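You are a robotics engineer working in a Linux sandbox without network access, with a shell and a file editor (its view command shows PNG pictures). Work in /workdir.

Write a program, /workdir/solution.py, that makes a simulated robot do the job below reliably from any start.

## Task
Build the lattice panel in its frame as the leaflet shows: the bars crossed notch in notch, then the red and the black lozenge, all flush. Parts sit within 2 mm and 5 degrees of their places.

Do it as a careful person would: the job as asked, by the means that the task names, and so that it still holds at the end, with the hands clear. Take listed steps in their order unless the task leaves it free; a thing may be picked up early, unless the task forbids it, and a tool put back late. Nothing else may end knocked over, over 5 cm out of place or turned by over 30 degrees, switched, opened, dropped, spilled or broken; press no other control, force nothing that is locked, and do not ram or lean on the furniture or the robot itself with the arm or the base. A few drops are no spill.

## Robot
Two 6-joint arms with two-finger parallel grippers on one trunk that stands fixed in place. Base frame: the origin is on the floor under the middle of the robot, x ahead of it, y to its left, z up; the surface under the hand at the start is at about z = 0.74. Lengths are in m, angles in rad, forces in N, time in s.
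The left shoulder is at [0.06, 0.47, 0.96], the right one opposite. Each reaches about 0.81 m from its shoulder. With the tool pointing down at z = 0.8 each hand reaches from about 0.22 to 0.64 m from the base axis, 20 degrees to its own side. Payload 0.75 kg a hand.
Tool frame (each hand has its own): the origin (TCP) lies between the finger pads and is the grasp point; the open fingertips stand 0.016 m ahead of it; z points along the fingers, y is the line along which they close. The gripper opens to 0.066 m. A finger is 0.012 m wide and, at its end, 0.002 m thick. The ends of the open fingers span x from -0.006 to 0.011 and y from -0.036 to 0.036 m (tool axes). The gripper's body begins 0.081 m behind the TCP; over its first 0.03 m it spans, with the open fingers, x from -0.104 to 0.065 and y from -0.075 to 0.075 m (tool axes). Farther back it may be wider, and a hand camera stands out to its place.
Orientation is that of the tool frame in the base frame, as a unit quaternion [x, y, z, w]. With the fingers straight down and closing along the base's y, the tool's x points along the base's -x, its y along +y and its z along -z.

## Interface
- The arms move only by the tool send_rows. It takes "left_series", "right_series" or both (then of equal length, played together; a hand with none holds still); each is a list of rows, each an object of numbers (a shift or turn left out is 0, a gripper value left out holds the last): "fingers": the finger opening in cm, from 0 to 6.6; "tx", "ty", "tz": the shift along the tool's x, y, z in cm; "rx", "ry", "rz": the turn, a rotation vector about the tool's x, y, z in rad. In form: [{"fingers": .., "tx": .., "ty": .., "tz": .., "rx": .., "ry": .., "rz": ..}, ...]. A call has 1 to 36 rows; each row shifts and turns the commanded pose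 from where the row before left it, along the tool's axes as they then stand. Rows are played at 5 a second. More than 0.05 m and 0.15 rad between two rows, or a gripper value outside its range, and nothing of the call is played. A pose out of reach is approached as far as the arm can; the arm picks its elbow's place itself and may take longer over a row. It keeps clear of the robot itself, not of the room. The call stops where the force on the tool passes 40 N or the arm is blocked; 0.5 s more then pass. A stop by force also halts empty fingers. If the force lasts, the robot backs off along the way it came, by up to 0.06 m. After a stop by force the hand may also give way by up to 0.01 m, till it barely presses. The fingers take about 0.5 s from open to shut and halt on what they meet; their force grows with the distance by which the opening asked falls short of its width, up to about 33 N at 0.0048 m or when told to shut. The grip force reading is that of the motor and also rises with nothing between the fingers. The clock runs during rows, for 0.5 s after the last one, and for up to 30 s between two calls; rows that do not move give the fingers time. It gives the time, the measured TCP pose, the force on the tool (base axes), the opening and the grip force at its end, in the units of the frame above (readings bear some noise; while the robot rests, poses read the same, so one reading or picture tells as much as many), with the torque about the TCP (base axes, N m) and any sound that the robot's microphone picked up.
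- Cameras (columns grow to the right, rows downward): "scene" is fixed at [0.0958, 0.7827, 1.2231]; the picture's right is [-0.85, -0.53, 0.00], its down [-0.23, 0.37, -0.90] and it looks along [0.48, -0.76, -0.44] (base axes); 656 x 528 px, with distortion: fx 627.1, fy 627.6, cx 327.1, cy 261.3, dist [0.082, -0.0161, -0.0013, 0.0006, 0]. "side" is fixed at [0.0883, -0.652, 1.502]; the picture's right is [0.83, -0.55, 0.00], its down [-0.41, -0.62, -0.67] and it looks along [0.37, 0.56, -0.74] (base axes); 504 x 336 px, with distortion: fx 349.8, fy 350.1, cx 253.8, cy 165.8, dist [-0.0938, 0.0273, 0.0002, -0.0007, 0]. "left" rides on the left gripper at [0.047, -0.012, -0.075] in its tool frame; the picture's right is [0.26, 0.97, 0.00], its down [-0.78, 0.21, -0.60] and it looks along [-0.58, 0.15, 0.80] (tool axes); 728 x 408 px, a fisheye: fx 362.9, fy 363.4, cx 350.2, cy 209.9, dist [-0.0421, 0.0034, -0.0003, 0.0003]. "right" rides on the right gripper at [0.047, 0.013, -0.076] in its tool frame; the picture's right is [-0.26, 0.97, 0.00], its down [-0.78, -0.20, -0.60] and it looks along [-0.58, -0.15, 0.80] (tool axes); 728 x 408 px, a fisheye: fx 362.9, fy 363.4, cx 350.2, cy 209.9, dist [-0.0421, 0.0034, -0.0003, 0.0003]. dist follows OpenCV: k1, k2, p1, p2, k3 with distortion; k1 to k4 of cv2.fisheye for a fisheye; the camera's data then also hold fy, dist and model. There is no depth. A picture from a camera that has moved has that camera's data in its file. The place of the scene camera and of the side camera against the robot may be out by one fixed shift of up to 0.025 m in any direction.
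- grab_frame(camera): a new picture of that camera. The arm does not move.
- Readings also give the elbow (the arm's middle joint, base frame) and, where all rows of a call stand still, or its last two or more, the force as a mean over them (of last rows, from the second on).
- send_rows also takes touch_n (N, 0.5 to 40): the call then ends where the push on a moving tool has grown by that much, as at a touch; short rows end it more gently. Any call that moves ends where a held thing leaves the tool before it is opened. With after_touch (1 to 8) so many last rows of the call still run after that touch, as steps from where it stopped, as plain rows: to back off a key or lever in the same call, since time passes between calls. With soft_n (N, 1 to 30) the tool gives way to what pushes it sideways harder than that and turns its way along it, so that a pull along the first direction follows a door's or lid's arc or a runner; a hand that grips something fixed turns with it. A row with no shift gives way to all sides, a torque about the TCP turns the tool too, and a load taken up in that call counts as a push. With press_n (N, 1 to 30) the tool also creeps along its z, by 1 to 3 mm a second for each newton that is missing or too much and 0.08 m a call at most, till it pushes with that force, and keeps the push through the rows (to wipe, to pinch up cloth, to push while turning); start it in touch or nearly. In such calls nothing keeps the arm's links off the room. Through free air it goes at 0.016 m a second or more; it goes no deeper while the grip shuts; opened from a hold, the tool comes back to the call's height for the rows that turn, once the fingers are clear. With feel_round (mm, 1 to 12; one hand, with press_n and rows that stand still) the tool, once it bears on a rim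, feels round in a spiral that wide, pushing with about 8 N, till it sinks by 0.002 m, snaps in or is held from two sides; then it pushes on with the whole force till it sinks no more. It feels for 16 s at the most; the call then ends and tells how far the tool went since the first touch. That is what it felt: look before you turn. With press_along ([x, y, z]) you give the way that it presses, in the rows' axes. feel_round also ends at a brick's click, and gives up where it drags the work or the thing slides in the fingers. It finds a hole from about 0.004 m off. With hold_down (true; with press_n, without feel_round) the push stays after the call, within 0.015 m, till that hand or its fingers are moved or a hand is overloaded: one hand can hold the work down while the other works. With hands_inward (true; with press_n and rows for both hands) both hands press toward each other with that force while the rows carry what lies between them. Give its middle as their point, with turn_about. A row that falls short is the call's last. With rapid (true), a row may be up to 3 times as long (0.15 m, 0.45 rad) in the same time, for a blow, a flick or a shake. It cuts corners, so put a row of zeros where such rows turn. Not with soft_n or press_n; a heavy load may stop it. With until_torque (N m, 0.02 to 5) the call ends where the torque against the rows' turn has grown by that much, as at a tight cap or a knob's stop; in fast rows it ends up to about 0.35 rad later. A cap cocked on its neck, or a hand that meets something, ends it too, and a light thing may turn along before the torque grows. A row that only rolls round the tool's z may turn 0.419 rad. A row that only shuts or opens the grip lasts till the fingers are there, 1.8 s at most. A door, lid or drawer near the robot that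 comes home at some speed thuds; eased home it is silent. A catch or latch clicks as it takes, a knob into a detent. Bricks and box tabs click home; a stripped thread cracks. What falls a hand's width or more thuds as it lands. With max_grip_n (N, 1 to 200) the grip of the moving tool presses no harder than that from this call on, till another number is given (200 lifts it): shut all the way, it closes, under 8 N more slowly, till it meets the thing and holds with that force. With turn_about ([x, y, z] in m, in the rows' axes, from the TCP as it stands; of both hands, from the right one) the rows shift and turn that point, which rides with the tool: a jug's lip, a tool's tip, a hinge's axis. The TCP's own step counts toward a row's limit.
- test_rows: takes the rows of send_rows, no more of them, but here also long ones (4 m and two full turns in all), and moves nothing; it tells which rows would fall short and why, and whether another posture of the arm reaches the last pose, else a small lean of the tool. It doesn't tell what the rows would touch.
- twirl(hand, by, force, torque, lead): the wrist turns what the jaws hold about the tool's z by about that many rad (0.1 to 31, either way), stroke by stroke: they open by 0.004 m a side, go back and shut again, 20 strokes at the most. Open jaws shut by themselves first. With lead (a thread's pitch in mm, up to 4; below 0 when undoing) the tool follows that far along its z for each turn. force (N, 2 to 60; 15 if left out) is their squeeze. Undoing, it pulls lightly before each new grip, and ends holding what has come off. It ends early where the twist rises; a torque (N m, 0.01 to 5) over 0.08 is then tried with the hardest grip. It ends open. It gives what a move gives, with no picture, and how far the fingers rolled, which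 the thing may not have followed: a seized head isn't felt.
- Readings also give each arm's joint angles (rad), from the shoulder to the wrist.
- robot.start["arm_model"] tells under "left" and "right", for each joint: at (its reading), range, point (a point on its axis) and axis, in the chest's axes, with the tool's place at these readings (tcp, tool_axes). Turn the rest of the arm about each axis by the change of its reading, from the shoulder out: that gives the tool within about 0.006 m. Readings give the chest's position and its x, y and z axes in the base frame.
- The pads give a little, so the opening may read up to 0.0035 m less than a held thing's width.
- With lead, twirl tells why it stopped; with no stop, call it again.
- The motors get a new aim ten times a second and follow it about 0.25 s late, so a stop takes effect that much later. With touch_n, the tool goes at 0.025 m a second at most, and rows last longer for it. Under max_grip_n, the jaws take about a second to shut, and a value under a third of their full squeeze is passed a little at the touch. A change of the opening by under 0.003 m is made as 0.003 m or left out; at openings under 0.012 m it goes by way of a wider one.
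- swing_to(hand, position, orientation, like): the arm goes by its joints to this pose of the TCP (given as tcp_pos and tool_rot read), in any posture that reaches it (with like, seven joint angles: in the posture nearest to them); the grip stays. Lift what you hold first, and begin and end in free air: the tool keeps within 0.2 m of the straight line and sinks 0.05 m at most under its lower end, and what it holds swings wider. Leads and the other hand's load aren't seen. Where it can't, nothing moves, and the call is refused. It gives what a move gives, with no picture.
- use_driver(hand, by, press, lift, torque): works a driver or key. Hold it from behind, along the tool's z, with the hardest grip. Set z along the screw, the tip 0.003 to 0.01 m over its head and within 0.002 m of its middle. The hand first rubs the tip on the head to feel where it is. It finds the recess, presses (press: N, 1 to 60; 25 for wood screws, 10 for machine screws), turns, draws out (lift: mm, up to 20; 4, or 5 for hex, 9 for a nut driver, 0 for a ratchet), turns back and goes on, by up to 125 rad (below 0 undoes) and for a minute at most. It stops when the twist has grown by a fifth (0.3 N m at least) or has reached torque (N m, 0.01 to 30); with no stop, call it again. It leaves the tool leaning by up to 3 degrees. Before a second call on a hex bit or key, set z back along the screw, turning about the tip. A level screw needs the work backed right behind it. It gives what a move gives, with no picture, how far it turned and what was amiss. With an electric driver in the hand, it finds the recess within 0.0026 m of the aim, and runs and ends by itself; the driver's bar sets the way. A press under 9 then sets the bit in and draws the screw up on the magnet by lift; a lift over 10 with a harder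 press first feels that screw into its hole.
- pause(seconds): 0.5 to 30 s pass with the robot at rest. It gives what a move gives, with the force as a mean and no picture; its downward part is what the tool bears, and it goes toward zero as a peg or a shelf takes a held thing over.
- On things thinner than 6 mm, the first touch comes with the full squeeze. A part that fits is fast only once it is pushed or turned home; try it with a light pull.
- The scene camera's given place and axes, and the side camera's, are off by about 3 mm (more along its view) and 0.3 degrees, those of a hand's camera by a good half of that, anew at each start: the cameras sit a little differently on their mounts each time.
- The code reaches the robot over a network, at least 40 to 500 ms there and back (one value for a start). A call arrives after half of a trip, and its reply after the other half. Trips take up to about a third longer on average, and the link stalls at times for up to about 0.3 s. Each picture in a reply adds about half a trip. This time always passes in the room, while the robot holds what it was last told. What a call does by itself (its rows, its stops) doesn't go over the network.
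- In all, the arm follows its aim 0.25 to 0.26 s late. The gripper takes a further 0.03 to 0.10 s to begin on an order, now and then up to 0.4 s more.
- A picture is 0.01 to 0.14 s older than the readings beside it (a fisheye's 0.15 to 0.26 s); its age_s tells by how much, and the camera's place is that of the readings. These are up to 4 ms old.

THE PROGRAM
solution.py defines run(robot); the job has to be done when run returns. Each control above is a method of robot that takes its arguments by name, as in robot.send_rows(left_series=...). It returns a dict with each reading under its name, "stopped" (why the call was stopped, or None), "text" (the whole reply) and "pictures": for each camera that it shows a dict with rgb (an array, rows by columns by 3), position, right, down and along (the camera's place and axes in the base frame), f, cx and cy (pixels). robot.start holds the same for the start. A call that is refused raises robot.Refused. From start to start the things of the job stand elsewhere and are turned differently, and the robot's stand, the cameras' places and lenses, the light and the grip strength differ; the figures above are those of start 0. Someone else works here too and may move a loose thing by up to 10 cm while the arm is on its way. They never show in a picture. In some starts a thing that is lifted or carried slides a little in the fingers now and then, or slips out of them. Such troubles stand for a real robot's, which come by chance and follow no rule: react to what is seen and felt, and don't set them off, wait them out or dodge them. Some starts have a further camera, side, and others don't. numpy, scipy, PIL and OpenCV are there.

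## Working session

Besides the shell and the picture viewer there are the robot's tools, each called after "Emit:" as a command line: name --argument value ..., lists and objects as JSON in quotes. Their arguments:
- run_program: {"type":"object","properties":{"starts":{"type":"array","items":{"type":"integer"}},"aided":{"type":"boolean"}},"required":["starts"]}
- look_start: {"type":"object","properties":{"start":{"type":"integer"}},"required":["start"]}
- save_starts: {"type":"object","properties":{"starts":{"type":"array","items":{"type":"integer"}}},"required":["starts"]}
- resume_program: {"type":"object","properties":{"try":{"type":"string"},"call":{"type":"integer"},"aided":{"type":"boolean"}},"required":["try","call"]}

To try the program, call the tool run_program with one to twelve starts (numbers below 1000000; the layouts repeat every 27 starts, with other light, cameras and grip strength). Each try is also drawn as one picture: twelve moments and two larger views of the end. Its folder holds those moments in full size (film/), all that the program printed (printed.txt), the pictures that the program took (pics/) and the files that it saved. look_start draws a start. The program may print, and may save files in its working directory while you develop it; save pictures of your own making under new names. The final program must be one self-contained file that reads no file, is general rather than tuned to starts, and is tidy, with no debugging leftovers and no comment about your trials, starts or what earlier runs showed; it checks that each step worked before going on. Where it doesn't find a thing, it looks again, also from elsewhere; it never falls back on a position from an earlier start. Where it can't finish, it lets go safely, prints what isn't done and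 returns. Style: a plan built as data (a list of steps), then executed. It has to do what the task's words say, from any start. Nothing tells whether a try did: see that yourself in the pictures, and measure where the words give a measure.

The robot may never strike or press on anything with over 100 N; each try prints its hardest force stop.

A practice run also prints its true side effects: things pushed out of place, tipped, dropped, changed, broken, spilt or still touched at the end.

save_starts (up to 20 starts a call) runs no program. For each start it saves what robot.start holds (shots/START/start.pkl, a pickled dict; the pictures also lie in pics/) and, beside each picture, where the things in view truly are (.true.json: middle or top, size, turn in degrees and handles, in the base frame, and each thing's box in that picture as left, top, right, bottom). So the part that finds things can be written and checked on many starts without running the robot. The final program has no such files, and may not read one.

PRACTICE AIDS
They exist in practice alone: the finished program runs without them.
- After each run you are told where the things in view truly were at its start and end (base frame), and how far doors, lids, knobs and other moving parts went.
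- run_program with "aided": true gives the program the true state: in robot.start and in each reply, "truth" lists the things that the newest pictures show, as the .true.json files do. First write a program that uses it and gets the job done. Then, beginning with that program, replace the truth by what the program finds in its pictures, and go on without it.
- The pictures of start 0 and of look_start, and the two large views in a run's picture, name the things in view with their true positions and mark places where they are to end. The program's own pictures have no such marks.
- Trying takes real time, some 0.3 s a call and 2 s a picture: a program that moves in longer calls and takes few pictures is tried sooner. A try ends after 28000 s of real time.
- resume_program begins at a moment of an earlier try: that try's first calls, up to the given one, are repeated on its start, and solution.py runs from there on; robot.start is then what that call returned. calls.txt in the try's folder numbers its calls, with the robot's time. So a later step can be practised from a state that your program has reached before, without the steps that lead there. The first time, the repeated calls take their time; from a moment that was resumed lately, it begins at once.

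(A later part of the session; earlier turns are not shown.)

```bash
cd /workdir && cat src/g_skills.py
```

```text
# ---------------------------------------------------------------- looking closely

# How a held part may have moved in the fingers: mm along its length, mm down and degrees of swing.
NUDGES = [(0, 0, 0), (0, -1.2, 0), (0, 1.2, 0), (-1.2, 0, 0), (1.2, 0, 0)]
SLIPS = list(itertools.product([0], (0, 3, 6, 9), (0, 3, -3, 6, -6, 10, -10, 15, -15, 20, -20, 26, -26)))
SHIFTS = list(itertools.product((3, -3, 6, -6, 9, -9, 12, -12), (0, -3, -6), (0, 5, -5, 10, -10, 15, -15)))


def planar(place, shift, yaw):
    return spread(place, np.r_[np.ones(2) * shift, 1e-3], (1e-3, 1e-3, yaw))


def sight_frame(bench, view, held=None):
    """Updates the frame's place from a view; gives its pose as that view's arm has to take it."""
    known, slack = bench.frame, camera_spread(view, bench.frame, 0.7, 0.15)
    shape = frame_with(tuple(slot for slot in bench.filled if slot.kind == "bar"))
    in_hand = [(held.shape, held.pose)] if held else []
    best, found = 0, known
    for doubt, radii in ((planar(known, 2, 0.7), (10, 5, 3, 2)), (planar(known, 10, 4), (28, 16, 8, 3, 2))):
        rough = fit(view, SHAPES["frame"], known, doubt + slack, bench.panel()[1:] + in_hand, radii).pose
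        for shift in ((1.5, 1.5), (8, 1), (1, 8)):      # the rails alone may leave one direction open
            if best < PLAIN:
                place, score = search([view], shape, rough, planar(rough, shift, 0.3) + slack, in_hand)
                best, found = max((best, found), (score, place), key=lambda option: option[0])
    note("frame", shape="frame", pose=found, support=best, step=gap(found, known))  # dbg
    if best < FAIR:
        raise Trouble("the frame is not where it was")
    found = fit(view, shape, found, planar(found, 0.5, 0.15) + slack / 4, in_hand, (3, 2)).pose
    bench.frame = level(*found[:2, 3], PANEL, yaw_of(found))
    return found


def squared(place):
    """A held part's place in the tool's axes, as the two pads line it up."""
    axis = place[:3, 1] * np.sign(place[1, 1])
    out = pose(TIP) @ pose(rotation=turn(unit(np.cross(axis, Y)) * np.arccos(min(1.0, axis[1])))) @ pose(-TIP) @ place
    out[1, 3] = 0
    return out


def sight_held(arm, view, moves=SLIPS):
    """Measures how the part sits in the fingers, where it may have slid or swung. Tells whether it could."""
    held = arm.held
    guess, pinch = view.tool @ squared(held.place), carry(view.tool, TIP)

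    def fit_after(along, sink, pitch):
        start = nudged(pose(pinch), np.r_[(guess[:3, 0] * along - Z * sink) * MM, guess[:3, 1] * pitch * DEG]) @ pose(-pinch) @ guess
        doubt = spread(start, (1, 0.4, 1), (0.8, 1, 0.3), pinch)
        return fit(view, HELD_SHAPES[held.kind], held.at(start).pose, doubt, radii=(3, 3, 3, 2))

    found = fit_after(*NUDGES[0])
    first = found.support  # dbg
    for group, lead in ((NUDGES[1:], 0.1), (moves, 0.2)):
        if found.support < 0.78:
            other = max((fit_after(*move) for move in group), key=lambda option: option.support)
            found = other if other.support > max(0.78, found.support + lead) else found
    note("held", shape=held.kind, pose=found.pose, support=found.support, tries=[first], step=gap(inverse(guess) @ found.pose, held.at(np.eye(4)).pose), roll=held.roll, guess=guess)  # dbg
    if found.support > 0.55:
        held.pose = inverse(view.tool) @ found.pose
    return found.support > 0.55


def viewing_pose(part, grip):
    """Where the camera sees all of a part that is to be taken with this grip; steeper where the trunk is in the way."""
    tools = []
    for angle in np.arange(0, 31, 5) * DEG:
        steeper = grip @ pose(TIP) @ spin(Y, angle) @ pose(-TIP)
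        behind = part.size[0] / 2 - carry(steeper, TIP) @ steeper[:3, 0]
        tool = part.place @ steeper @ pose((behind - 15 * MM, 0, -0.045 - 0.17 * part.size[0]))
        tools.append(raised(tool, max(0.0, CARRYING_HEIGHT - carry(tool, TIP)[2])))
    return max(tools, key=lambda tool: min(0.0, clear_of_trunk(carry(tool, BODY)).min()))


def sight_loose(bench, view, part):
    """Finds a loose part anew close by. Tells whether it lies as it was thought to."""
    scenery, floor = bench.panel() + bench.others(part), bench.floor_under(part)
    if part.traced:
        support, found = recognise([view], [part], scenery, (2, 2, 0.5))
    else:
        yaws = yaw_of(part.place) + np.arange(-12, 13, 3) * DEG
        ground = Ground.around(part.place, part.size[0] / 2 + 0.04)
        rough = ground.matches([view], part.shape, part.place[2, 3] + part.size[2] / 2 - 2 * MM, yaws, 1, 12 * MM)[0][1]
        options = [recognise([view], level_guesses(part.kind, start, floor), scenery) for start in (part.place, rough)]
        support, found = max(options, key=lambda option: option[0])
    step = gap(found.place, part.place)
    note("loose", shape=part.kind, pose=found.pose, support=support, score=0, step=step, roll=(part.roll, found.roll))  # dbg
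    as_thought = found.roll == part.roll and norm(step[:3]) < 7 * MM and norm(step[3:]) < 7 * DEG
    expected = part.traced or (as_thought and floor == TABLE)
    if support < (BARELY if expected else FAINT if found.roll == part.roll else PLAIN):
        bench.loose.remove(part)
        bench.astray.append(part)
        raise Trouble(f"a {NAMES[part.kind]} is not where it was")
    part.place, part.roll = found.place, found.roll
    return as_thought


def views_round(bench, part, count):
    """Pictures of a part's place from sides that differ."""
    views, rays = [], [turn(Z * 2.4 * bench.surveys) @ unit(X - Z)]
    for _ in range(count):
        _, arm, tool, ray = min(side_views(bench, part, 0.18), key=lambda option: option[0] + 9 * ramp(rays @ option[3], 0.75, 1).sum())
        bench.travel(arm, tool, OPEN)
        views.append(arm.look())
        rays.append(ray)
    return views


def find_stray(bench, views, lost):
    """The score and the part that lies near a lost one's place: on whatever is there, or in a slot."""
    scenery = bench.panel() + bench.others()
    for view in views:
        overlook(view, scenery)

    def penalty(part):
        points = carry(part.place, np.linspace(part.outline[:4], part.outline[-4:], 60))
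        overlap = -min(distance_to(blocks_of(scenery), points).min(), points[..., 2].min() - TABLE)
        return 0.2 * ramp(overlap, 2 * MM, 4 * MM)

    tilt, options = (10, 2 if lost.kind == "bar" else 7), []
    for guess in bench.stray_guesses(views, lost, 0.09):
        score, part = recognise(views, [guess], scenery, (4, 2, 2), tilt)
        options.append((score - penalty(part), part))
    options += [recognise(views, [slot.moved(raised(bench.frame, lift * MM))], scenery, (1, 1, 2), (2, tilt[1]))
                for slot in SLOTS for lift in (1, 8)
                if slot.kind == lost.kind and slot not in bench.filled and norm(gap(bench.frame @ slot.place, lost.place)[:2]) < 0.04]
    score, part = max(options, key=lambda option: option[0])
    note("strays", options=[(score, p.place, p.roll) for score, p in options])  # dbg
    doubt = (3, 1, 1), (4, tilt[1] / 3)
    if part.place[2, 3] - part.size[2] / 2 < TABLE + 2 * MM:     # on the table, it can only lie level
        part.place, doubt = level(*part.place[:2, 3], TABLE + part.size[2] / 2, yaw_of(part.place)), ((3, 2, 0.3), (0.3, 0.2))
    rolls = {Part(part.kind, part.place, part.roll + half).roll for half in (0, 2)}
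    final, part = recognise(views, [Part(part.kind, part.place, roll) for roll in rolls], scenery, *doubt)
    return max(score, final - penalty(part)), part


def trace(bench, part):
    """Looks for a part that went astray, and notes it as loose if it shows. Tells whether it did."""
    note("trace", kind=part.kind, place=part.place)  # dbg
    score, found = find_stray(bench, views_round(bench, part.at(level(*part.place[:2, 3], PANEL, yaw_of(part.place))), 4), part)
    note("traced", shape=part.kind, pose=found.pose, support=score, roll=found.roll)  # dbg
    if score > SHOWN:
        part.place, part.roll, part.traced = found.place, found.roll, True
        bench.loose.append(part)
    return score > SHOWN


def sight_slot(bench, slot):
    """Looks at a slot from the side. Gives how well a part shows there, and how proud its two ends stand."""
    _, arm, tool, _ = side_views(bench, slot.moved(bench.frame), 0.11)[0]
    bench.travel(arm, tool, OPEN)
    view = arm.look()
    frame = sight_frame(bench, view)
    seat = frame @ slot.place
    scenery = [(SHAPES["frame"], frame)] + [(other.shape, frame @ other.pose) for other in bench.filled if other is not slot]
    options = []
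    for lift, doubt in ((0, 0.5), (3, 2), (9, 3)):
        start = raised(seat, lift * MM)
        place, score = search([view], slot.shape, slot.at(start).pose,
                              spread(start, (0.4, 0.3, doubt), (1, doubt * MM / slot.size[0] * 2 / DEG, 0.3)), scenery)
        options.append((score - 0.04 * bool(lift), place))
    score, place = max(options, key=lambda option: option[0])
    ends = carry(inverse(seat) @ place, np.outer((-0.5, 0.5), X * slot.size[0]))[:, 2]
    note("slot", shape=slot.kind, pose=place, support=[o[0] for o in options], seen=0, ends=ends, slot=SLOTS.index(slot), seat=seat, frame=frame)  # dbg
    return score, ends


# ---------------------------------------------------------------- handling parts

NAMES = {"bar": "bar", "red": "red slat", "black": "black slat"}


def holds(arm):
    return arm.held is not None and -3.5 * MM < arm.opening - arm.held.size[1] < 2 * MM


def check_hold(arm):
    if not holds(arm):
        raise Trouble(f"the {arm.hand} hand has no proper hold of the {NAMES[arm.held.kind]}")


def close_on(arm, part):
    """Shuts the fingers on a part and notes how it sits in them."""
    held = part.at(squared(inverse(arm.tool) @ part.place))
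    arm.held = held if held.place[0, 0] < 0 else held.turned()
    arm.set_fingers(0)
    check_hold(arm)


def let_go(arm, play=8 * MM):
    """Opens the fingers a little. Gives the part where it was left."""
    part, arm.held = arm.held.moved(arm.tool), None
    arm.set_fingers(part.size[1] + play)
    return part


def pick(bench, take):
    """Takes a loose part. Tells whether it did; a part that lies otherwise than thought needs a new choice."""
    arm, part = take.arm, take.part
    note("pick", hand=arm.hand, kind=part.kind, place=part.place, grip=take.grip, cost=take.cost, opening=take.opening)  # dbg
    bench.travel(arm, viewing_pose(part, take.grip), OPEN)
    if not sight_loose(bench, arm.look(), part):
        return False
    target = part.place @ take.grip
    bench.misses.append(target)
    arm.glide(raised(target, 16 * MM), 20 * MM, take.opening)
    if part.flat:
        arm.touch_down(target)
    else:
        arm.glide(target, 6 * MM)
        if norm(gap(arm.tool, target)[:3]) > 3.5 * MM:
            arm.glide(target, 3 * MM)
    note("reach", miss=gap(inverse(part.place) @ arm.tool, take.grip))  # dbg
    depth = part.size[2] / 2 - carry(take.grip, finger_points(0))[:, 2].min()
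    short = arm.tool[2, 3] - target[2, 3]
    if short > (0.7 if part.flat else 0.6) * depth:
        raise Trouble(f"the fingers came down on something by the {NAMES[part.kind]}")
    if part.flat or arm.bearing > 12:      # fingers that bear on something would jam as they shut
        arm.glide(raised(arm.tool, 1 * MM), free=False)
    note("eased", bearing=arm.bearing, at=(arm.tool - target)[2, 3] / MM, short=short / MM, flat=part.flat)  # dbg
    bench.loose.remove(part)
    close_on(arm, part.at(raised(part.place, short * 0.7 * part.flat)))
    arm.glide(raised(arm.tool, bench.cleared(arm, arm.tool)[2, 3] - arm.tool[2, 3]), 10 * MM)
    check_hold(arm)
    bench.misses.pop()
    askew = abs(take.grip[1, 1]) < np.cos(10 * DEG)
    sight_held(arm, arm.look(), SLIPS + SHIFTS * int(askew))
    return True


def hover(bench, arm, place):
    """Brings the held part over a place and takes a picture."""
    bench.travel(arm, bench.cleared(arm, place @ inverse(arm.held.place)))
    check_hold(arm)
    return arm.look()


def set_down(bench, arm, spots, costs):
    """Stands the held part on the best of these spots; on one end first, where it has swung too far in the fingers."""
    for slope in np.array([0, 15, -15, 30, -30, 50, -50]) * DEG:
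        grip = raised(spin(Y, slope), np.sin(abs(slope)) * arm.held.size[0] / 2)
        totals = costs + spot_costs(bench, arm, spots, (grip @ inverse(arm.held.place))[None])[..., 0]
        if np.isfinite(totals).any():
            break
    else:
        raise Trouble("there is no room to put the part down")
    way, index = np.unravel_index(totals.argmin(), totals.shape)
    spot = spots[index] @ HALF_TURNS[way]
    note("set_down", hand=arm.hand, spot=spot, slope=slope)  # dbg
    sight_held(arm, hover(bench, arm, spot @ grip))
    at = lambda height: raised(spot @ grip, height * MM) @ inverse(arm.held.place)
    arm.glide(at(5), 14 * MM)
    arm.follow([at(height) for height in (3, 1, -1)])
    arm.push(-2 * Z, -3.5 * Z, -3.5 * Z)
    check_hold(arm)
    arm.push(-1 * Z)
    part = let_go(arm, 14 * MM)
    note("left", miss=gap(inverse(spot) @ part.place, np.eye(4)))  # dbg
    part.place = level(*part.place[:2, 3], spot[2, 3], yaw_of(part.place))
    bench.loose.append(part)
    arm.glide(raised(arm.tool, 16 * MM), 8 * MM)


def work_in(arm, seat):
    """Lowers the held part into its seat, anew where it lands on the rim, stirring where it binds. Tells whether it went in."""
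    def at(height, aside=0.0):
        return seat @ pose((0, aside * MM, height * MM)) @ inverse(arm.held.place)

    def offset():
        check_hold(arm)
        return gap(arm.tool @ arm.held.place, seat)[:3] / MM

    def sinks_to(goal, aside=0.0):
        now = offset()[2]
        arm.follow([at(height, aside) for height in np.linspace(now, goal, 2 + int(abs(now - goal) / 2.5))[1:]])
        note("height", at=gap(inverse(seat) @ arm.tool @ arm.held.place, np.eye(4)))  # dbg
        return offset()[2]

    for aside in (0, 0, 1, -1):
        arm.glide(at(25, aside), 8 * MM)
        if norm(gap(arm.tool, at(25, aside))[:2]) > 1.5 * MM:
            arm.glide(at(23.5, aside), 3 * MM)
        note("height", at=gap(inverse(seat) @ arm.tool @ arm.held.place, np.eye(4)))  # dbg
        if sinks_to(13, aside) < 17:
            break
    else:
        return False
    for goal in (5, -2):
        sinks_to(goal)
        for down, sideways in ((2.5, 1.5), (4, 2.2)):
            if offset()[2] > goal + 3.2:
                arm.stir(down, sideways, -offset())
                note("stirred", at=gap(inverse(seat) @ arm.tool @ arm.held.place, np.eye(4)))  # dbg
        if offset()[2] > 8.5:
            return False
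    return offset()[2] < 5 or arm.held.kind != "bar"


def insert(bench, arm, slot):
    """Fits the held part into its slot. Tells whether it did; if not, the part is still in the hand."""
    for offset in (0, 1.2 * MM, -1.2 * MM):
        costs = held_seat_costs(bench, arm, slot)
        if not np.isfinite(costs.min()):
            return False
        way = costs.argmin()
        seat = slot.place @ HALF_TURNS[way] @ pose(offset * X)
        note("insert", hand=arm.hand, slot=SLOTS.index(slot), cost=costs.min(), held=arm.held.place)  # dbg
        view = hover(bench, arm, bench.frame @ seat)
        if not sight_held(arm, view) and slot.kind == "bar":
            return False
        frame = sight_frame(bench, view, arm.held.moved(view.tool))
        if not np.isfinite(held_seat_costs(bench, arm, slot)[way]):
            return False
        went_in = work_in(arm, frame @ seat)
        arm.push(-1 * Z)
        if went_in:
            bench.astray.append(let_go(arm))
            arm.glide(raised(arm.tool, 22 * MM), 8 * MM)
            return True
        arm.glide(raised(arm.tool, 24 * MM), 6 * MM)
    return False


def press_on(bench, part, offset):
    """Works a part down under the shut fingertips."""
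    options = [(*touching_pose(bench, arm, part, offset), arm) for arm in bench.arms.values()]
    cost, tool, arm = min(options, key=lambda option: option[0])
    if np.isfinite(cost):
        bench.travel(arm, bench.cleared(arm, tool), 0)
        arm.glide(raised(tool, 3 * MM), 8 * MM)
        arm.follow([raised(tool, -depth * MM) for depth in (0, 2, 3)])
        arm.stir(4, 1.5, part.place[:3, 1])
        for _ in range(2):
            arm.push(-4 * Z, -7 * Z, -7 * Z)
        note("pressed", height=(arm.tool - tool)[2, 3] / MM)  # dbg
        arm.push(-1 * Z)
        arm.glide(raised(arm.tool, 15 * MM), 8 * MM)


def see_home(bench, slot):
    """Makes sure that the slot's part sits flush, pressing it down where it stands proud."""
    for presses_left in (2, 1, 0):
        score, ends = sight_slot(bench, slot)
        if score > BARELY and ends.max() < (1.5 if presses_left else 2.5) * MM:
            bench.filled.append(slot)
            bench.astray.pop()
            return
        if presses_left:
            along = 0.33 * np.sign(ends[1] - ends[0])
            proud = max(0.0, ends @ (0.5 - along, 0.5 + along))
            press_on(bench, slot.moved(raised(bench.frame, proud)), along * slot.size[0])
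    raise Trouble(f"the {NAMES[slot.kind]} does not sit flush")


def hand_over(bench, giver):
    """Passes a part that lay flat to the other hand, which takes it by its faces. Gives that arm."""
    side = SIDE[giver.hand]
    taker = bench.arms["right" if side > 0 else "left"]
    upright = spin(X, side * np.pi / 2)
    place = level(0.36, 0, 0.86, 0) @ spin(X, -side * 45 * DEG)
    bench.travel(giver, place @ inverse(giver.held.place))
    check_hold(giver)
    sight_held(giver, giver.look())
    held = giver.held.moved(giver.tool)
    part = Part(held.kind, held.place @ upright, roll_after_handover(giver, held.roll))
    grip = grip_pose((29 if part.kind == "bar" else 14) * MM, 0, -10 * DEG)
    bench.travel(taker, part.place @ grip @ pose((10 * MM, 0, -50 * MM)), 30 * MM, alone=False)
    found, score = search([taker.look()], part.shape, part.pose, spread(part.place, 1.5, 1.5))
    note("offered", shape=part.kind, pose=found, support=score, step=gap(found, part.pose))  # dbg
    if score > FAINT:
        part.pose = found
    taker.glide(part.place @ grip @ pose(-14 * MM * Z), 14 * MM)
    taker.glide(part.place @ grip, 5 * MM)
    note("reach", miss=gap(inverse(part.place) @ taker.tool, grip))  # dbg
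    close_on(taker, part)
    let_go(giver, 16 * MM)
    giver.glide(giver.tool @ pose(-50 * MM * Z), 12 * MM)
    check_hold(taker)
    sight_held(taker, taker.look())
    return taker


def push_clear(bench, part):
    """Pushes a flat part with the shut fingers to where it can be gripped."""
    arm, tool, _ = best_push(bench, part)
    bench.travel(arm, viewing_pose(part, inverse(part.place) @ tool), OPEN)
    sight_loose(bench, arm.look(), part)
    arm, tool, shift = best_push(bench, part)
    note("slide", shift=shift/MM, place=part.place)  # dbg
    bench.travel(arm, bench.cleared(arm, tool), 0)
    arm.glide(tool, 6 * MM, free=False)
    arm.glide(pose(shift) @ raised(tool, arm.tool[2, 3] - tool[2, 3] + 0.8 * MM), 5 * MM, free=False)
    arm.glide(raised(pose(-3 * MM * unit(shift)) @ arm.tool, 25 * MM), 6 * MM)
    bench.loose.remove(part)
    part.place = pose(shift - unit(shift) * RUN_UP) @ part.place
    if not trace(bench, part):
        raise Trouble(f"a {NAMES[part.kind]} is not where it was pushed")


def drag_frame(bench, shift):
    """Shifts the frame over the table by one of its rails."""
    cost, arm, grip = rail_grip(bench, shift)
    if not np.isfinite(cost):
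        raise Trouble("no rail of the frame can be gripped")
    note("drag", hand=arm.hand, shift=shift, grip=grip, frame=bench.frame)  # dbg
    bench.travel(arm, raised(bench.frame @ grip, 60 * MM), OPEN)
    target = sight_frame(bench, arm.look()) @ grip
    arm.glide(raised(target, 18 * MM), 20 * MM, RAIL_OPENING)
    arm.glide(target, 6 * MM)
    arm.set_fingers(0)
    if not 14 * MM < arm.opening < 23 * MM:
        raise Trouble("the hand missed the frame's rail")
    start = arm.tool
    goal = pose(shift) @ start
    arm.glide(goal, 8 * MM, free=False)
    lag = gap(goal, arm.tool)[:3].clip(-8 * MM, 8 * MM) * (1, 1, 0)
    arm.follow([pose(lag * 0.5) @ goal, pose(lag * 0.8) @ goal])
    arm.glide(arm.tool)
    moved = arm.tool @ inverse(start) @ bench.frame
    bench.frame = level(*moved[:2, 3], PANEL, yaw_of(moved))
    note("dragged", lag=lag, miss=gap(arm.tool, goal))  # dbg
    arm.set_fingers(RAIL_OPENING)
    arm.glide(raised(arm.tool, 18 * MM), 8 * MM)
    bench.travel(arm, bench.cleared(arm, hand_pose(bench.frame[:3, 3] + (-0.1, 0.03 * SIDE[arm.hand], 0.16))), OPEN)
    sight_frame(bench, arm.look())
```

```bash
cd /workdir && cat src/z_main.py src/d_scene.py
```

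```text
# ---------------------------------------------------------------- the steps

def look_over(bench):
    """Photographs the table, calibrates both arms on the frame and takes stock."""
    views = []
    for hand in ("right", "left"):
        bench.arms[hand].jump(resting_pose(hand))
    for arm in bench.arms.values():
        own = bench.take_views(arm, TABLE_VIEWS)
        arm.model.cast = colour_cast(own)
        views += [view.calibrate(arm.model) for view in own]
        views += bench.take_views(arm, FRAME_VIEWS, find_frame(views)[1][:2, 3])
    models, bench.frame, sightings = calibrate(views, {hand: arm.model for hand, arm in bench.arms.items()})
    for hand, arm in bench.arms.items():
        if sum(view.hand == hand for view, *_ in sightings) < 2:
            raise Trouble(f"the {hand} camera does not make out the frame")
    for hand, arm in bench.arms.items():
        arm.model = models[hand]
    note("cal", models={h: vars(models[h]) for h in HANDS}, frame=bench.frame, n=len(sightings))  # dbg
    bench.home = bench.frame
    bench.take_stock(views)


def look_again(bench):
    """Finds the frame and the loose parts anew, from other places than the last time."""
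    bench.surveys += 1
    origin = 0.035 * turn(Z * 2.4 * bench.surveys)[:2, 0]
    views = [view for arm in bench.arms.values() for view in bench.take_views(arm, TABLE_VIEWS, origin)]
    rough = find_frame(views)[1]
    rough = level(*rough[:3, 3], yaw_of(bench.frame) + wrap(yaw_of(rough) - yaw_of(bench.frame), np.pi / 2))
    moved = gap(rough, bench.frame)
    if norm(moved[:2]) > 6 * MM or abs(moved[5]) > 3 * DEG:
        bench.frame = rough
    if norm(moved[:2]) > 20 * MM:
        bench.home = nudged(bench.home, moved)
    for arm in bench.arms.values():
        views += bench.take_views(arm, FRAME_VIEWS[1:3], bench.frame[:2, 3])
        sight_frame(bench, views[-2], arm.held and arm.held.moved(views[-2].tool))
    for lost in bench.astray[::-1]:
        if bench.lacking(lost.kind) < 1 or trace(bench, lost):
            bench.astray.remove(lost)
    bench.take_stock(views)


def get_hold(bench, choose):
    """Gets a part into a hand by the way that choose() names; gives that arm."""
    for _ in range(6):
        take = choose()
        if take is None or not np.isfinite(take.cost):
            raise Trouble("no such part is in sight and within reach")
        if take.grip is None:
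            push_clear(bench, take.part)
        elif pick(bench, take):
            return take.arm
    raise Trouble("the part cannot be taken")


def move_frame(bench, shift):
    """Stands aside what is in the way, then shifts the frame."""
    for part in in_the_way(bench, shift):
        arm = get_hold(bench, lambda: best_take(bench, part))
        spots, costs = free_spots(bench, arm.held, [swept_block(bench, shift)])
        set_down(bench, arm, spots, costs + 3 * norm(spots[:, :2, 3] - bench.frame[:2, 3] - shift[:2]))
    drag_frame(bench, shift)


def bring_within_reach(bench, slots):
    shift = best_shift(bench, slots)
    if shift.any():
        move_frame(bench, shift)


def fill(bench, slot):
    """Fetches a part for the slot and fits it, standing it down for a new grip or the other hand where that helps."""
    for part in [part for part in bench.loose if part.lies_like(slot.moved(bench.frame))]:     # it fell into its place
        bench.loose.remove(part)
        bench.astray.append(part)
        see_home(bench, slot)
    reachable = any(np.isfinite(seat_costs(bench, arm, slot, grips(slot)[0]).min()) for arm in bench.arms.values())
    if slot not in bench.filled and not reachable:
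        bring_within_reach(bench, [slot] + [other for other in SLOTS if other is not slot and other not in bench.filled])
    for _ in range(5):
        if slot in bench.filled:
            return
        relay = Relay(bench, slot)
        parts = [part for part in bench.loose if part.kind == slot.kind and (part.flat or part.roll == slot.roll)]
        urgent = [part for part in parts if part.traced or bench.floor_under(part) == PANEL]     # they may lie on something
        arm = get_hold(bench, lambda: min((best_take(bench, part, relay.finish) for part in parts),
                                          key=lambda take: take.cost - 20 * (take.part in urgent), default=None))
        if arm.held.flat:
            if not np.isfinite(passing_costs(arm, arm.held, inverse(arm.held.place)[None], slot)[0]):
                set_down(bench, arm, *laying_spots(bench, arm.held.moved(arm.tool), slot))
                continue
            arm = hand_over(bench, arm)
        grip = inverse(arm.held.place)[None]
        by_spot = (relay.onward + spot_costs(bench, arm, relay.spots, grip)[..., 0]).min(initial=np.inf)
        if held_seat_costs(bench, arm, slot).min() < by_spot + 1 and insert(bench, arm, slot):
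            see_home(bench, slot)
        else:
            relay = Relay(bench, slot)
            set_down(bench, arm, relay.spots, relay.onward + 1.5 * norm(relay.spots[:, :2, 3] - arm.tool[:2, 3]))
    if slot not in bench.filled:
        raise Trouble("the part does not go in")


def put_frame_back(bench):
    shift = 0 * X if bench.home is None else gap(bench.home, bench.frame)[:3] * (1, 1, 0)
    if norm(shift) > 25 * MM:
        shares = [share for share in np.arange(0.9, 0.1, -0.1) if can_shift(bench, share * shift)]
        if shares:
            move_frame(bench, shift * shares[0])


def withdraw(bench):
    for arm in bench.arms.values():
        bench.travel(arm, resting_pose(arm.hand), OPEN, alone=False)


def lift_hands(bench):
    """Opens a hand that has no proper hold, and lifts both clear."""
    for arm in bench.arms.values():
        if not holds(arm):
            bench.astray += [arm.held.moved(arm.tool)] if arm.held else []
            arm.held = None
            arm.set_fingers(min(OPEN, max(arm.opening + 8 * MM, RELEASE)))
    for arm in bench.arms.values():
        if arm.tool[2, 3] < 0.85:
            arm.glide(raised(arm.tool, 45 * MM))
        arm.jump(bench.cleared(arm, raised(arm.tool, 10 * MM)))


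def empty_hands(bench):
    for arm in bench.arms.values():
        if holds(arm):
            spots, costs = free_spots(bench, arm.held)
            set_down(bench, arm, spots, costs + 3 * norm(spots[:, :2, 3] - arm.tool[:2, 3]))


@dataclass
class Step:
    text: str
    action: object
    arguments: tuple = ()


def slot_name(slot):
    name = ("lower bar", "", "upper bar")[slot.roll] if slot.kind == "bar" else NAMES[slot.kind]
    return f"{name} {[other for other in SLOTS if (other.kind, other.roll) == (slot.kind, slot.roll)].index(slot) + 1}"


PLAN = [Step("look over the table", look_over),
        Step("bring the frame within reach", bring_within_reach, (SLOTS,)),
        *[Step(f"fit {slot_name(slot)}", fill, (slot,)) for slot in SLOTS],
        Step("put the frame back", put_frame_back),
        Step("take the hands away", withdraw)]
LETTING_GO = [Step("lift the hands", lift_hands), Step("put down what they hold", empty_hands)]
GIVING_UP = [*LETTING_GO, PLAN[-2], *LETTING_GO, PLAN[-1]]


def attempt(robot, bench, step, tries=7):
    """Does a step. After any trouble it looks again, puts down what it holds and has another go."""
    for count in range(tries):
        try:
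            if count:
                lift_hands(bench)
            if count and bench.home is not None:
                look_again(bench)
                empty_hands(bench)
            note("step", text=step.text)  # dbg
            step.action(bench, *step.arguments)
            return True
        except (Trouble, robot.Refused, ValueError, IndexError) as trouble:     # the last two: a search found nothing
            print(f"{step.text}: {trouble}")
            note("trouble", text=str(trouble))  # dbg
            if isinstance(trouble, (ValueError, IndexError)): print(__import__("traceback").format_exc()[-700:])  # dbg
    return False


def run(robot):
    bench = Bench({hand: Arm(robot, hand) for hand in HANDS})
    for index, step in enumerate(PLAN):
        if not attempt(robot, bench, step):
            print("Not done: " + ", ".join(left.text for left in PLAN[index:-1]))
            for last in GIVING_UP:
                attempt(robot, bench, last, 1)
            return
    print("The panel is built.")


# ---------------------------------------------------------------- parts, slots and obstacles

HALF_TURNS = np.array([np.eye(4), spin(Z, np.pi)])
FIXTURE_TOP, SLOT_FLOOR = TABLE + 10 * MM, TABLE + 6 * MM
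LEAFLET_SLOPE = 65 * DEG
SHOWS_TABLE, PLAINLY_TABLE = 0.4, 0.66
BARELY, FAINT, SHOWN, FAIR, PLAIN = 0.25, 0.42, 0.45, 0.53, 0.68   # scores for how well a picture shows a thing in a pose


@dataclass(eq=False)
class Part:
    """A bar or a slat. Its place has z up; roll counts its quarter turns about its length (2: notches down)."""
    kind: str
    place: np.ndarray
    roll: int = 0
    traced: bool = False    # it went astray, and close looks from several sides have found it

    def __post_init__(self):
        self.roll %= 4 if self.kind == "bar" else 2

    @property
    def shape(self):
        return SHAPES[self.kind]

    @property
    def pose(self):
        return self.place @ spin(X, self.roll * np.pi / 2)

    @pose.setter
    def pose(self, value):
        self.place = value @ spin(X, -self.roll * np.pi / 2)

    @property
    def flat(self):
        return self.roll % 2 == 1

    @property
    def size(self):
        return self.shape.size[[0, 2, 1] if self.flat else [0, 1, 2]]

    @property
    def outline(self):
        """Points along its four long edges, in the axes of its place."""
        return np.array(list(itertools.product(np.linspace(-1, 1, 9), (-1, 1), (-1, 1)))) * self.size / 2

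    def at(self, place):
        return Part(self.kind, place, self.roll)

    def moved(self, by):
        return self.at(by @ self.place)

    def turned(self):
        """The same part, with its place's x the other way."""
        return Part(self.kind, self.place @ HALF_TURNS[1], -self.roll)

    def lies_like(self, other):
        ends = carry(inverse(other.place) @ self.place, np.outer((-0.5, 0.5), X * self.size[0]))
        return (self.kind, self.roll) == (other.kind, other.roll) and np.abs(np.abs(ends) - X * self.size[0] / 2).max() < 3 * MM


def slat_slots(kind, cells):
    return [Part(kind, level(x * PITCH / 2, y * PITCH / 2, -10.5 * MM, -45 * DEG * np.sign(x * y))) for x, y in cells]


SLOTS = ([Part("bar", level(k * PITCH, 0, -10 * MM, 90 * DEG)) for k in (1, 0, -1)]
         + [Part("bar", level(0, k * PITCH, -10 * MM, 0), 2) for k in (-1, 0, 1)]
         + slat_slots("red", [(1, 1), (-1, -1), (1, -1), (-1, 1)])
         + slat_slots("black", [(3, 1), (1, 3), (-1, -3), (-3, -1), (3, -1), (1, -3), (-1, 3), (-3, 1)]))


def blocks_of(things):
    """The blocks of (shape, pose) pairs, as planes in the base frame."""
    out = [np.zeros((0, 8, 4))]
    for shape, place in things:
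        normals = shape.blocks[..., :3] @ place[:3, :3].T
        out.append(np.dstack([normals, shape.blocks[..., 3] + normals @ place[:3, 3]]))
    return np.concatenate(out)


@functools.lru_cache
def frame_with(bars):
    """The shape of the frame with bars in these slots."""
    shape = copy.copy(SHAPES["frame"])
    edges = [slot.shape.edges[::2] @ slot.pose[:3, :3].T + np.outer((1, 0, 0, 0), slot.pose[:3, 3]) for slot in bars]
    shape.edges = np.concatenate([shape.edges] + edges)
    shape.blocks = np.concatenate([shape.blocks, blocks_of([(slot.shape, slot.pose) for slot in bars])])
    return shape


def distance_to(blocks, points):
    """How far each point lies outside the nearest block; negative inside one."""
    out = np.full(points.shape[:-1], np.inf)
    for planes in blocks:
        out = np.minimum(out, (points @ planes[:, :3].T - planes[:, 3]).max(-1))
    return out


def upright_block(points, top):
    """The smallest box round these points of the table."""
    corners = cv2.boxPoints(cv2.minAreaRect((points / MM).astype(np.float32))).astype(float) * MM
    return planes_of((corners[cv2.convexHull(corners.astype(np.float32), returnPoints=False)[:, 0]], TABLE - 1, top))


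def leaflet_block(points):
    """A wedge round the leaflet, given its footprint: the face that leans back, and two flanks."""
    hull = cv2.convexHull((points / MM).astype(np.float32))
    corners = cv2.approxPolyDP(hull, 8, True)[:, 0].astype(float) * MM
    a, b = max(zip(corners, np.roll(corners, -1, 0)), key=lambda e: min(e[0][1] - e[1][1], 0.25) * 10 - e[0][0] - e[1][0])
    facing = unit(np.cross(np.r_[b - a, 0], Z))
    normals = [facing * np.sin(LEAFLET_SLOPE) + Z * np.cos(LEAFLET_SLOPE), turn(-Z * 60 * DEG) @ facing, turn(Z * 60 * DEG) @ facing]
    return np.array([np.r_[n, n @ np.r_[p, TABLE]] for n, p in zip(normals, (a, a, b))])


def areas(ground, mask):
    """The connected stretches of a map as sets of points, largest first, without threads and slivers."""
    count, labels = cv2.connectedComponents(cv2.morphologyEx(mask.astype(np.uint8), cv2.MORPH_OPEN, np.ones((5, 5), np.uint8)))
    found = sorted((ground.points[labels == k] for k in range(1, count)), key=len, reverse=True)
    return [area for area in found if min(cv2.minAreaRect(area.astype(np.float32))[1]) > 22 * MM]


def stands_on_fixture(ground, bare, place, length):
    """Whether something covers the table on both sides of a part, as the rack and the board do."""
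    along = np.arange(-length / 2, length / 2, CELL)[:, None] * X
    sides = [lookup(bare, ground.cells(carry(place, along + side * 17 * MM * Y))) for side in (1, -1)]
    return (np.maximum(*sides) < SHOWS_TABLE).sum() * CELL > min(0.4 * length, 30 * MM)


def find_fixtures(ground, bare, table, things):
    """Blocks for what covers the table besides the known things: the low fixtures, and the leaflet."""
    points = ground.at_height(TABLE + 5 * MM)
    unexplained = (distance_to(table, points) < -15 * MM) & (distance_to(things, points) > 6 * MM)
    far = areas(ground, unexplained & (bare < PLAINLY_TABLE) & (points[..., 0] > 0.6))
    leaflet = [leaflet_block(area) for area in far if area[:, 0].max() > 0.88 and np.ptp(area[:, 1]) > 0.3][:1]
    low = areas(ground, unexplained & (bare < SHOWS_TABLE) & (distance_to(leaflet, points) > 10 * MM))
    return np.reshape([upright_block(area, FIXTURE_TOP) for area in low], (-1, 8, 4)), np.reshape(leaflet, (-1, 3, 4))


def showing(views, part, count):
    """The nearest views that show most of a part."""
    views = [v for v in views if lookup(v.clear, v.pixels(carry(part.place, part.outline * 0.8))).mean() > 0.6]
    return sorted(views, key=lambda v: norm(v.eye - part.place[:3, 3]))[:count]


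def level_guesses(kind, rough, floor):
    """The ways a part can lie level on this floor. Only one that stands on edge goes into a fixture's slot."""
    guesses = [Part(kind, rough, roll) for roll in range(4 if kind == "bar" else 2)]
    return [part.at(level(*rough[:2, 3], (FIXTURE_TOP if part.flat and floor == SLOT_FLOOR else floor) + part.size[2] / 2, yaw_of(rough)))
            for part in guesses]


def recognise(views, guesses, scenery=(), shift=(4, 3, 0.5), tilt=(0.3, 0.2)):
    """The score and the part that the views bear out best, near one of the guesses; each of them has another roll."""
    options = {}
    for guess in guesses:
        part = guess.at(guess.place)
        doubt = spread(part.place, shift, (*tilt, 1 if part.kind == "bar" else 3))
        part.pose, score = search(views, part.shape, part.pose, doubt, scenery)
        options[part.roll] = score, part
    note("options", scores=[o[0] for o in options.values()])  # dbg
    on_fixture = lambda part: abs(part.place[2, 3] - part.size[2] / 2 - FIXTURE_TOP) < 2 * MM
    score, part = max(options.values(), key=lambda option: option[0] - option[1].flat * (0.1 if on_fixture(option[1]) else 0.03))
    if 0 in options and 2 in options and not part.flat:
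        up, down = (notch_contrast(views, options[roll][1].pose) for roll in (0, 2))
        score, part = options[0 if up > 1.4 * down else 2]
    return score, part


def still_there(views, part):
    near = showing(views, part, 4)
    score, found = recognise(near, [part], shift=(2, 2, 0.5)) if near else (0, part)
    note("still", kind=part.kind, place=part.place, score=score, step=gap(found.place, part.place))  # dbg
    return score > FAIR and norm(gap(found.place, part.place)[:3]) < 5 * MM


def relief(ground, blocks, margin):
    """The height of the highest block within the margin of each spot."""
    heights = np.full(ground.points.shape[:2], TABLE, np.float32)
    for planes in blocks:
        top = planes[planes[:, 2].argmax()]
        near = distance_to([planes[np.abs(planes[:, 2]) < 0.7]], ground.at_height(PANEL)) < margin
        heights = np.maximum(heights, near * ((top[3] - ground.points @ top[:2]) / top[2]).astype(np.float32))
    return heights


def resting_places(ground, heights, part, middles, yaw):
    """The places in which a part comes to rest on this relief, with its middle over these spots."""
    along = np.linspace(-0.5, 0.5, 1 + int(part.size[0] / (7 * MM)))
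    places = np.repeat(spin(Z, yaw)[None], len(middles), 0)
    places[:, :2, 3] = middles
    under = lookup(heights, ground.cells(carry(places, np.outer(along, X * part.size[0]))))
    rises = np.arange(-30, 31, 2.5) * MM
    lowest = (under[:, None] - np.outer(rises, along)).max(2)
    best = (lowest + 0.01 * np.abs(rises)).argmin(1)
    places = places @ np.array([spin(Y, -np.arctan(rise / part.size[0])) for rise in rises])[best]
    places[:, 2, 3] = lowest[np.arange(len(best)), best] + part.size[2] / 2 / places[:, 2, 2]
    return places
```

```bash
cd /workdir && ./build.sh final && python3 dev/lint.py; grep -v '# dbg$' src/a_geom.py; grep -v '# dbg$' src/c_arm.py
```

```text
2108 solution.py
unused ['run']
twice []
long lines [] False
"""Builds the lattice panel: six notched bars, then the red and the black lozenge.

Poses are 4 x 4 matrices in the base frame. A part's x runs along it, y through its
thickness and z up; the frame's origin is the middle of its top.
"""
import copy
import functools
import itertools
from dataclasses import dataclass, field

import cv2
import numpy as np
from scipy.spatial.transform import Rotation

MM, DEG = 1e-3, np.pi / 180
X, Y, Z = np.eye(3)
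HANDS = ("left", "right")

TABLE = 0.740
PANEL = TABLE + 24 * MM
PITCH = 58 * MM
FRAME_OUT, FRAME_IN = 132 * MM, 112 * MM


# ---------------------------------------------------------------- geometry

def turn(vector):
    return cv2.Rodrigues(np.asarray(vector, float))[0]


def rotvec(matrix):
    return Rotation.from_matrix(matrix).as_rotvec()


def pose(position=(0, 0, 0), rotation=np.eye(3)):
    out = np.eye(4)
    out[:3, :3], out[:3, 3] = rotation, position
    return out


def level(x, y, z, yaw):
    return pose((x, y, z), turn(Z * yaw))


def spin(axis, angle):
    return pose(rotation=turn(axis * angle))


def inverse(m):
    return pose(-m[:3, :3].T @ m[:3, 3], m[:3, :3].T)


def carry(m, points):
    """Points given in a pose's axes, in the outer ones. An array of poses gives a set of points for each."""
    shift = m[:3, 3] if m.ndim == 2 else m[..., None, :3, 3]
    return np.asarray(points) @ np.swapaxes(m[..., :3, :3], -1, -2) + shift


def nudged(m, step):
    """Shifts a pose by step[:3] and turns it about its own origin by step[3:] (base axes)."""
    return pose(m[:3, 3] + step[:3], turn(step[3:]) @ m[:3, :3])


def gap(a, b):
    """The step that nudges b into a."""
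    return np.r_[a[:3, 3] - b[:3, 3], rotvec(a[:3, :3] @ b[:3, :3].T)]


def raised(m, height):
    return pose(Z * height) @ m


def yaw_of(m):
    return np.arctan2(m[1, 0], m[0, 0])


def wrap(angle, period=2 * np.pi):
    return (angle + period / 2) % period - period / 2


def norm(v):
    return np.linalg.norm(v, axis=-1)


def unit(v):
    return v / (norm(v)[..., None] + 1e-15)


def spread(m, shift, tilt, about=None):
    """Covariance of a step of m, given deviations along and about m's own axes."""
    axes = np.kron(np.eye(2), m[:3, :3])
    if about is not None:
        axes[:3, 3:] = np.cross(m[:3, :3].T, m[:3, 3] - about).T
    sigma = np.r_[np.ones(3) * shift * MM, np.ones(3) * tilt * DEG]
    return axes * sigma ** 2 @ axes.T


# ---------------------------------------------------------------- kinematics

UPPER_ARM, ELBOW_BEND, FOREARM, HAND_LENGTH = 0.30585, 0.196, 0.300, 0.1998
SHOULDER = {"left": np.array([0.06, 0.47, 0.96]), "right": np.array([0.06, -0.47, 0.96])}
POINTING_DOWN = spin(Y, np.pi)


def forward(hand, q):
    waist = turn(Z * q[0])
    elbow = SHOULDER[hand] + waist @ turn(Y * (q[1] + ELBOW_BEND))[:, 2] * UPPER_ARM
    forearm = waist @ turn(Y * (q[1] + q[2]))
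    tool = forearm @ turn(Z * q[3]) @ turn(Y * q[4]) @ turn(Z * q[5])
    return pose(elbow + forearm[:, 2] * FOREARM + tool[:, 2] * HAND_LENGTH, tool)


def wrist_of(hand, tool):
    return tool[..., :3, 3] - tool[..., :3, 2] * HAND_LENGTH - SHOULDER[hand]


def joints(hand, tool):
    """The joint angles for a tool pose, or for an array of them."""
    w = wrist_of(hand, tool)
    bend = np.arccos(np.clip((norm(w) ** 2 - UPPER_ARM ** 2 - FOREARM ** 2) / (2 * UPPER_ARM * FOREARM), -1, 1))
    waist = np.arctan2(w[..., 1], w[..., 0])
    lift = np.arctan2(norm(w[..., :2]), w[..., 2]) - np.arctan2(FOREARM * np.sin(bend), UPPER_ARM + FOREARM * np.cos(bend))
    (cw, sw), (cf, sf) = ((np.cos(angle)[..., None], np.sin(angle)[..., None]) for angle in (waist, lift + bend))
    x, y, z = (tool[..., k, :3] for k in range(3))
    outward, across = cw * x + sw * y, cw * y - sw * x
    under, along = cf * outward - sf * z, sf * outward + cf * z
    return np.stack([waist, lift - ELBOW_BEND, bend + ELBOW_BEND, np.arctan2(across[..., 2], under[..., 2]),
                     np.arccos(np.clip(along[..., 2], -1, 1)), np.arctan2(along[..., 1], -along[..., 0])], -1)


def hand_pose(position, yaw=0.0, lean=0.0, side=0.0):
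    """Fingers down and the camera behind them; lean points them ahead, side to the left."""
    return level(*position, yaw) @ spin(X, side) @ spin(Y, -lean) @ POINTING_DOWN


def read_pose(reading, hand):
    return pose(reading[hand + "_tcp_pos"], Rotation.from_quat(reading[hand + "_tool_rot"]).as_matrix())


# ---------------------------------------------------------------- moving the arms

JOINT_RANGE = np.array([[-3.03, -1.7, 0.38, -3.0, 0.1, -3.03], [3.03, 1.222, 3.05, 3.0, 2.18, 3.03]])
JOINT_MARGIN = np.array([0.05, 0.035, 0.05, 0.1, 0.04, 0.11])
REACH, FULL_REACH = 0.5945, 0.6025
STIFFNESS = np.array([43, 265, 227, 10.5, 37, 10.4])    # of the joints, in N m / rad
OPEN = 66 * MM
TIP = np.array([3.4, 0, 15.5]) * MM


class Trouble(Exception):
    """A step did not go as it should; the robot looks again and has another go."""


def within_reach(hand, tool, reach=REACH):
    """The pose itself, or the nearest one towards the shoulder that the wrist gets to."""
    w = wrist_of(hand, tool)
    level_reach = np.sqrt(reach ** 2 - w[2] ** 2)
    return pose(np.r_[w[:2] * min(0, level_reach / norm(w[:2]) - 1), 0]) @ tool


def between(a, b, count):
    step = gap(b, a)
    return [nudged(a, step * k / count) for k in range(1, count + 1)]


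class Arm:
    """One arm. Its joints sag and stick, so every command leads the wanted angle by that much."""

    def __init__(self, robot, hand):
        self.robot, self.hand = robot, hand
        self.take(robot.start)
        self.aim = read_pose(robot.start, hand)
        self.given_mount = inverse(self.aim) @ camera_pose(robot.start["pictures"][hand])
        self.model = ArmModel(hand, self.given_mount)
        self.lead_error = np.zeros((2, 6))
        self.held = None    # the Part in the fingers, with its place in the tool's axes

    def take(self, reading):
        self.q = joints(self.hand, read_pose(reading, self.hand))
        self.opening = reading[self.hand + "_grip_width"]
        self.bearing = reading[self.hand + "_wrist_force"][2]
        self.stopped = reading["stopped"] or ("out of reach" if "out of reach" in reading["text"] else None)

    @property
    def tool(self):
        return self.model.tool(self.q)

    def effort(self, tools, spare=1.0):
        """How awkward each of these tool poses is for the arm; infinite where it is out of reach.

        Plans keep the whole margin to the arm's limits to spare, so that carrying them out may use some of it.
        """
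        q, stretch = self.model.joints(tools), norm(wrist_of(self.hand, tools))
        low, high = JOINT_RANGE + np.outer((spare, -spare), JOINT_MARGIN)
        within = (stretch < FULL_REACH - spare * (FULL_REACH - REACH)) & ((q > low) & (q < high)).all(-1)
        cost = (ramp(stretch, REACH - 0.025, REACH) ** 2 + 0.4 * ramp(q[..., 1], 1.12, 1.19) ** 2
                + 2 * ramp(q[..., 4], 0.6, 0.14) ** 2 + ramp(np.abs(q[..., 3]), 1.0, 2.5) + (q[..., 5] / 3) ** 4
                + 0.4 * ramp(tools[..., 1, 1], 0.3, -1))
        return np.where(within, cost, np.inf)

    def look(self):
        picture = self.robot.grab_frame(camera=self.hand)["pictures"][self.hand]
        view = View(self.hand, picture, self.opening, self.given_mount).calibrate(self.model)
        self.q = view.q
        return view

    def leads(self, q):
        """The command's lead on each joint while its angle falls, and while it rises."""
        upper, fore = np.sin(q[1] + ELBOW_BEND), np.sin(q[1] + q[2])
        middle = np.array([0, -1 - 17 * upper - 9 * fore, -6.5, 0, 0, 0])
        half = np.array([2.4, 11.5 + 7.5 * upper - 3 * fore, 6, 2.2, 3.5, 2.5])
        return np.array([middle - half, middle + half]) * 1e-3 + self.lead_error

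    def jump(self, target):
        """Swings by the joints to a pose, which also sets the commanded pose anew."""
        q = self.model.joints(target)
        self.aim = forward(self.hand, q + self.leads(q).mean(0))
        self.take(self.robot.swing_to(hand=self.hand, position=self.aim[:3, 3].tolist(),
                                      orientation=Rotation.from_matrix(self.aim[:3, :3]).as_quat().tolist()))

    def rows_to(self, q):
        """The rows that take the command on to these joint angles, rounded so that the robot plays them exactly."""
        aim = forward(self.hand, q)
        change, rows = gap(aim, self.aim), []
        for stage in between(self.aim, aim, 1 + int(max(norm(change[:3]) / 0.048, norm(change[3:]) / 0.143))):
            step = inverse(self.aim) @ stage
            shift, rotation = (step[:3, 3] * 100).round(2), rotvec(step[:3, :3]).round(3)
            self.aim = self.aim @ pose(shift / 100, turn(rotation))
            rows.append(dict(zip(("tx", "ty", "tz", "rx", "ry", "rz"), np.r_[shift, rotation].tolist())))
        return rows

    def follow(self, path, fingers=None, free=False):
        """Runs through true tool poses, one a row. In free air, it learns the leads from where it ends."""
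        first = q = self.q
        lead = joints(self.hand, self.aim) - q
        rows = []
        for target in path:
            wanted = self.model.joints(within_reach(self.hand, target, FULL_REACH)).clip(*JOINT_RANGE)
            lead = np.clip(lead + 12 * (wanted - q), *self.leads(wanted))
            before, q = q, wanted
            rows += self.rows_to(q + lead)
        self.send(rows + [{}], fingers)
        if free:
            for j in np.flatnonzero((np.abs(self.q - first) > 3e-3) & (np.abs(q - before) > 1e-4) & (np.abs(q - self.q) < 0.015)):
                edge = int(q[j] > before[j])
                self.lead_error[edge, j] += 0.12 * (lead[j] + q[j] - self.q[j] - self.leads(q)[edge, j])

    def send(self, rows, fingers=None):
        if fingers is not None:
            rows[0]["fingers"] = fingers * 100
        for k in range(0, len(rows), 36):
            self.take(self.robot.send_rows(**{self.hand + "_series": rows[k:k + 36]}))
            if self.stopped:
                self.aim = forward(self.hand, self.q)
                raise Trouble(f"the {self.hand} arm was stopped: {self.stopped}")

    def push(self, *forces):
        """Makes the fingertips push from where they are, with one force a row."""
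        low, high = self.leads(self.q)
        tips = np.array([carry(forward(self.hand, self.q + step), TIP) for step in 1e-4 * np.eye(7, 6)])
        rows = []
        for force in forces:
            give = (tips[:6] - tips[6]) / 1e-4 @ force / STIFFNESS
            rows += self.rows_to(self.q + give + low + (high - low) * ramp(give, -2e-3, 2e-3))
        self.send(rows)

    def stir(self, down, sideways, first):
        """Bears down while a side force goes round from its first direction, so that a part finds its way."""
        angles = np.arctan2(first[1], first[0]) + np.r_[0, np.linspace(0, 2 * np.pi, 9)]
        self.push(*[sideways * turn(Z * angle) @ X - down * Z for angle in angles], -down * Z)

    def set_fingers(self, opening):
        self.send([{}], opening)

    def glide(self, target, step=8 * MM, fingers=None, free=True):
        """A short straight move that slows down towards its end."""
        start = self.tool
        change = gap(target, start)
        count = 1 + int(1.5 * max(norm(change[:3]), norm(change[3:]) * 0.12) / step)
        self.follow([nudged(start, change * np.sin(np.pi / 2 * k / count)) for k in range(1, count + 1)], fingers, free)

    def touch_down(self, target):
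        """Comes down by small steps through a pose just over the table, until the fingertips rest on it."""
        idle = max(self.bearing, 1.0)
        for height in range(3, -3, -1):
            self.glide(raised(target, height * MM), 6 * MM, free=False)
            if self.bearing > idle + 4 + 2 * max(0.0, (self.tool - target)[2, 3] / MM - 2):     # higher up, it may be friction
                return

    def route(self, start, target):
        """Poses from start to target: the wrist on a straight line, the hand turning as its joints allow."""
        qa, qb = self.model.joints(start), self.model.joints(target)
        span = max(norm(target[:3, 3] - start[:3, 3]) / 0.042, np.abs(qb - qa).max() / 0.14, norm(gap(target, start)[3:]) / 0.13)
        count = 2 + int(span * 1.15)
        pace = np.minimum(np.minimum(np.arange(count) + 0.7, np.arange(count)[::-1] + 0.3), 2)
        path = []
        for t in np.cumsum(pace) / pace.sum():
            rotation = self.model.tool(qa + (qb - qa) * t)[:3, :3]
            path.append(within_reach(self.hand, pose(start[:3, 3] + (target[:3, 3] - start[:3, 3]) * t, rotation)))
        return path[:-1] + [target]
```

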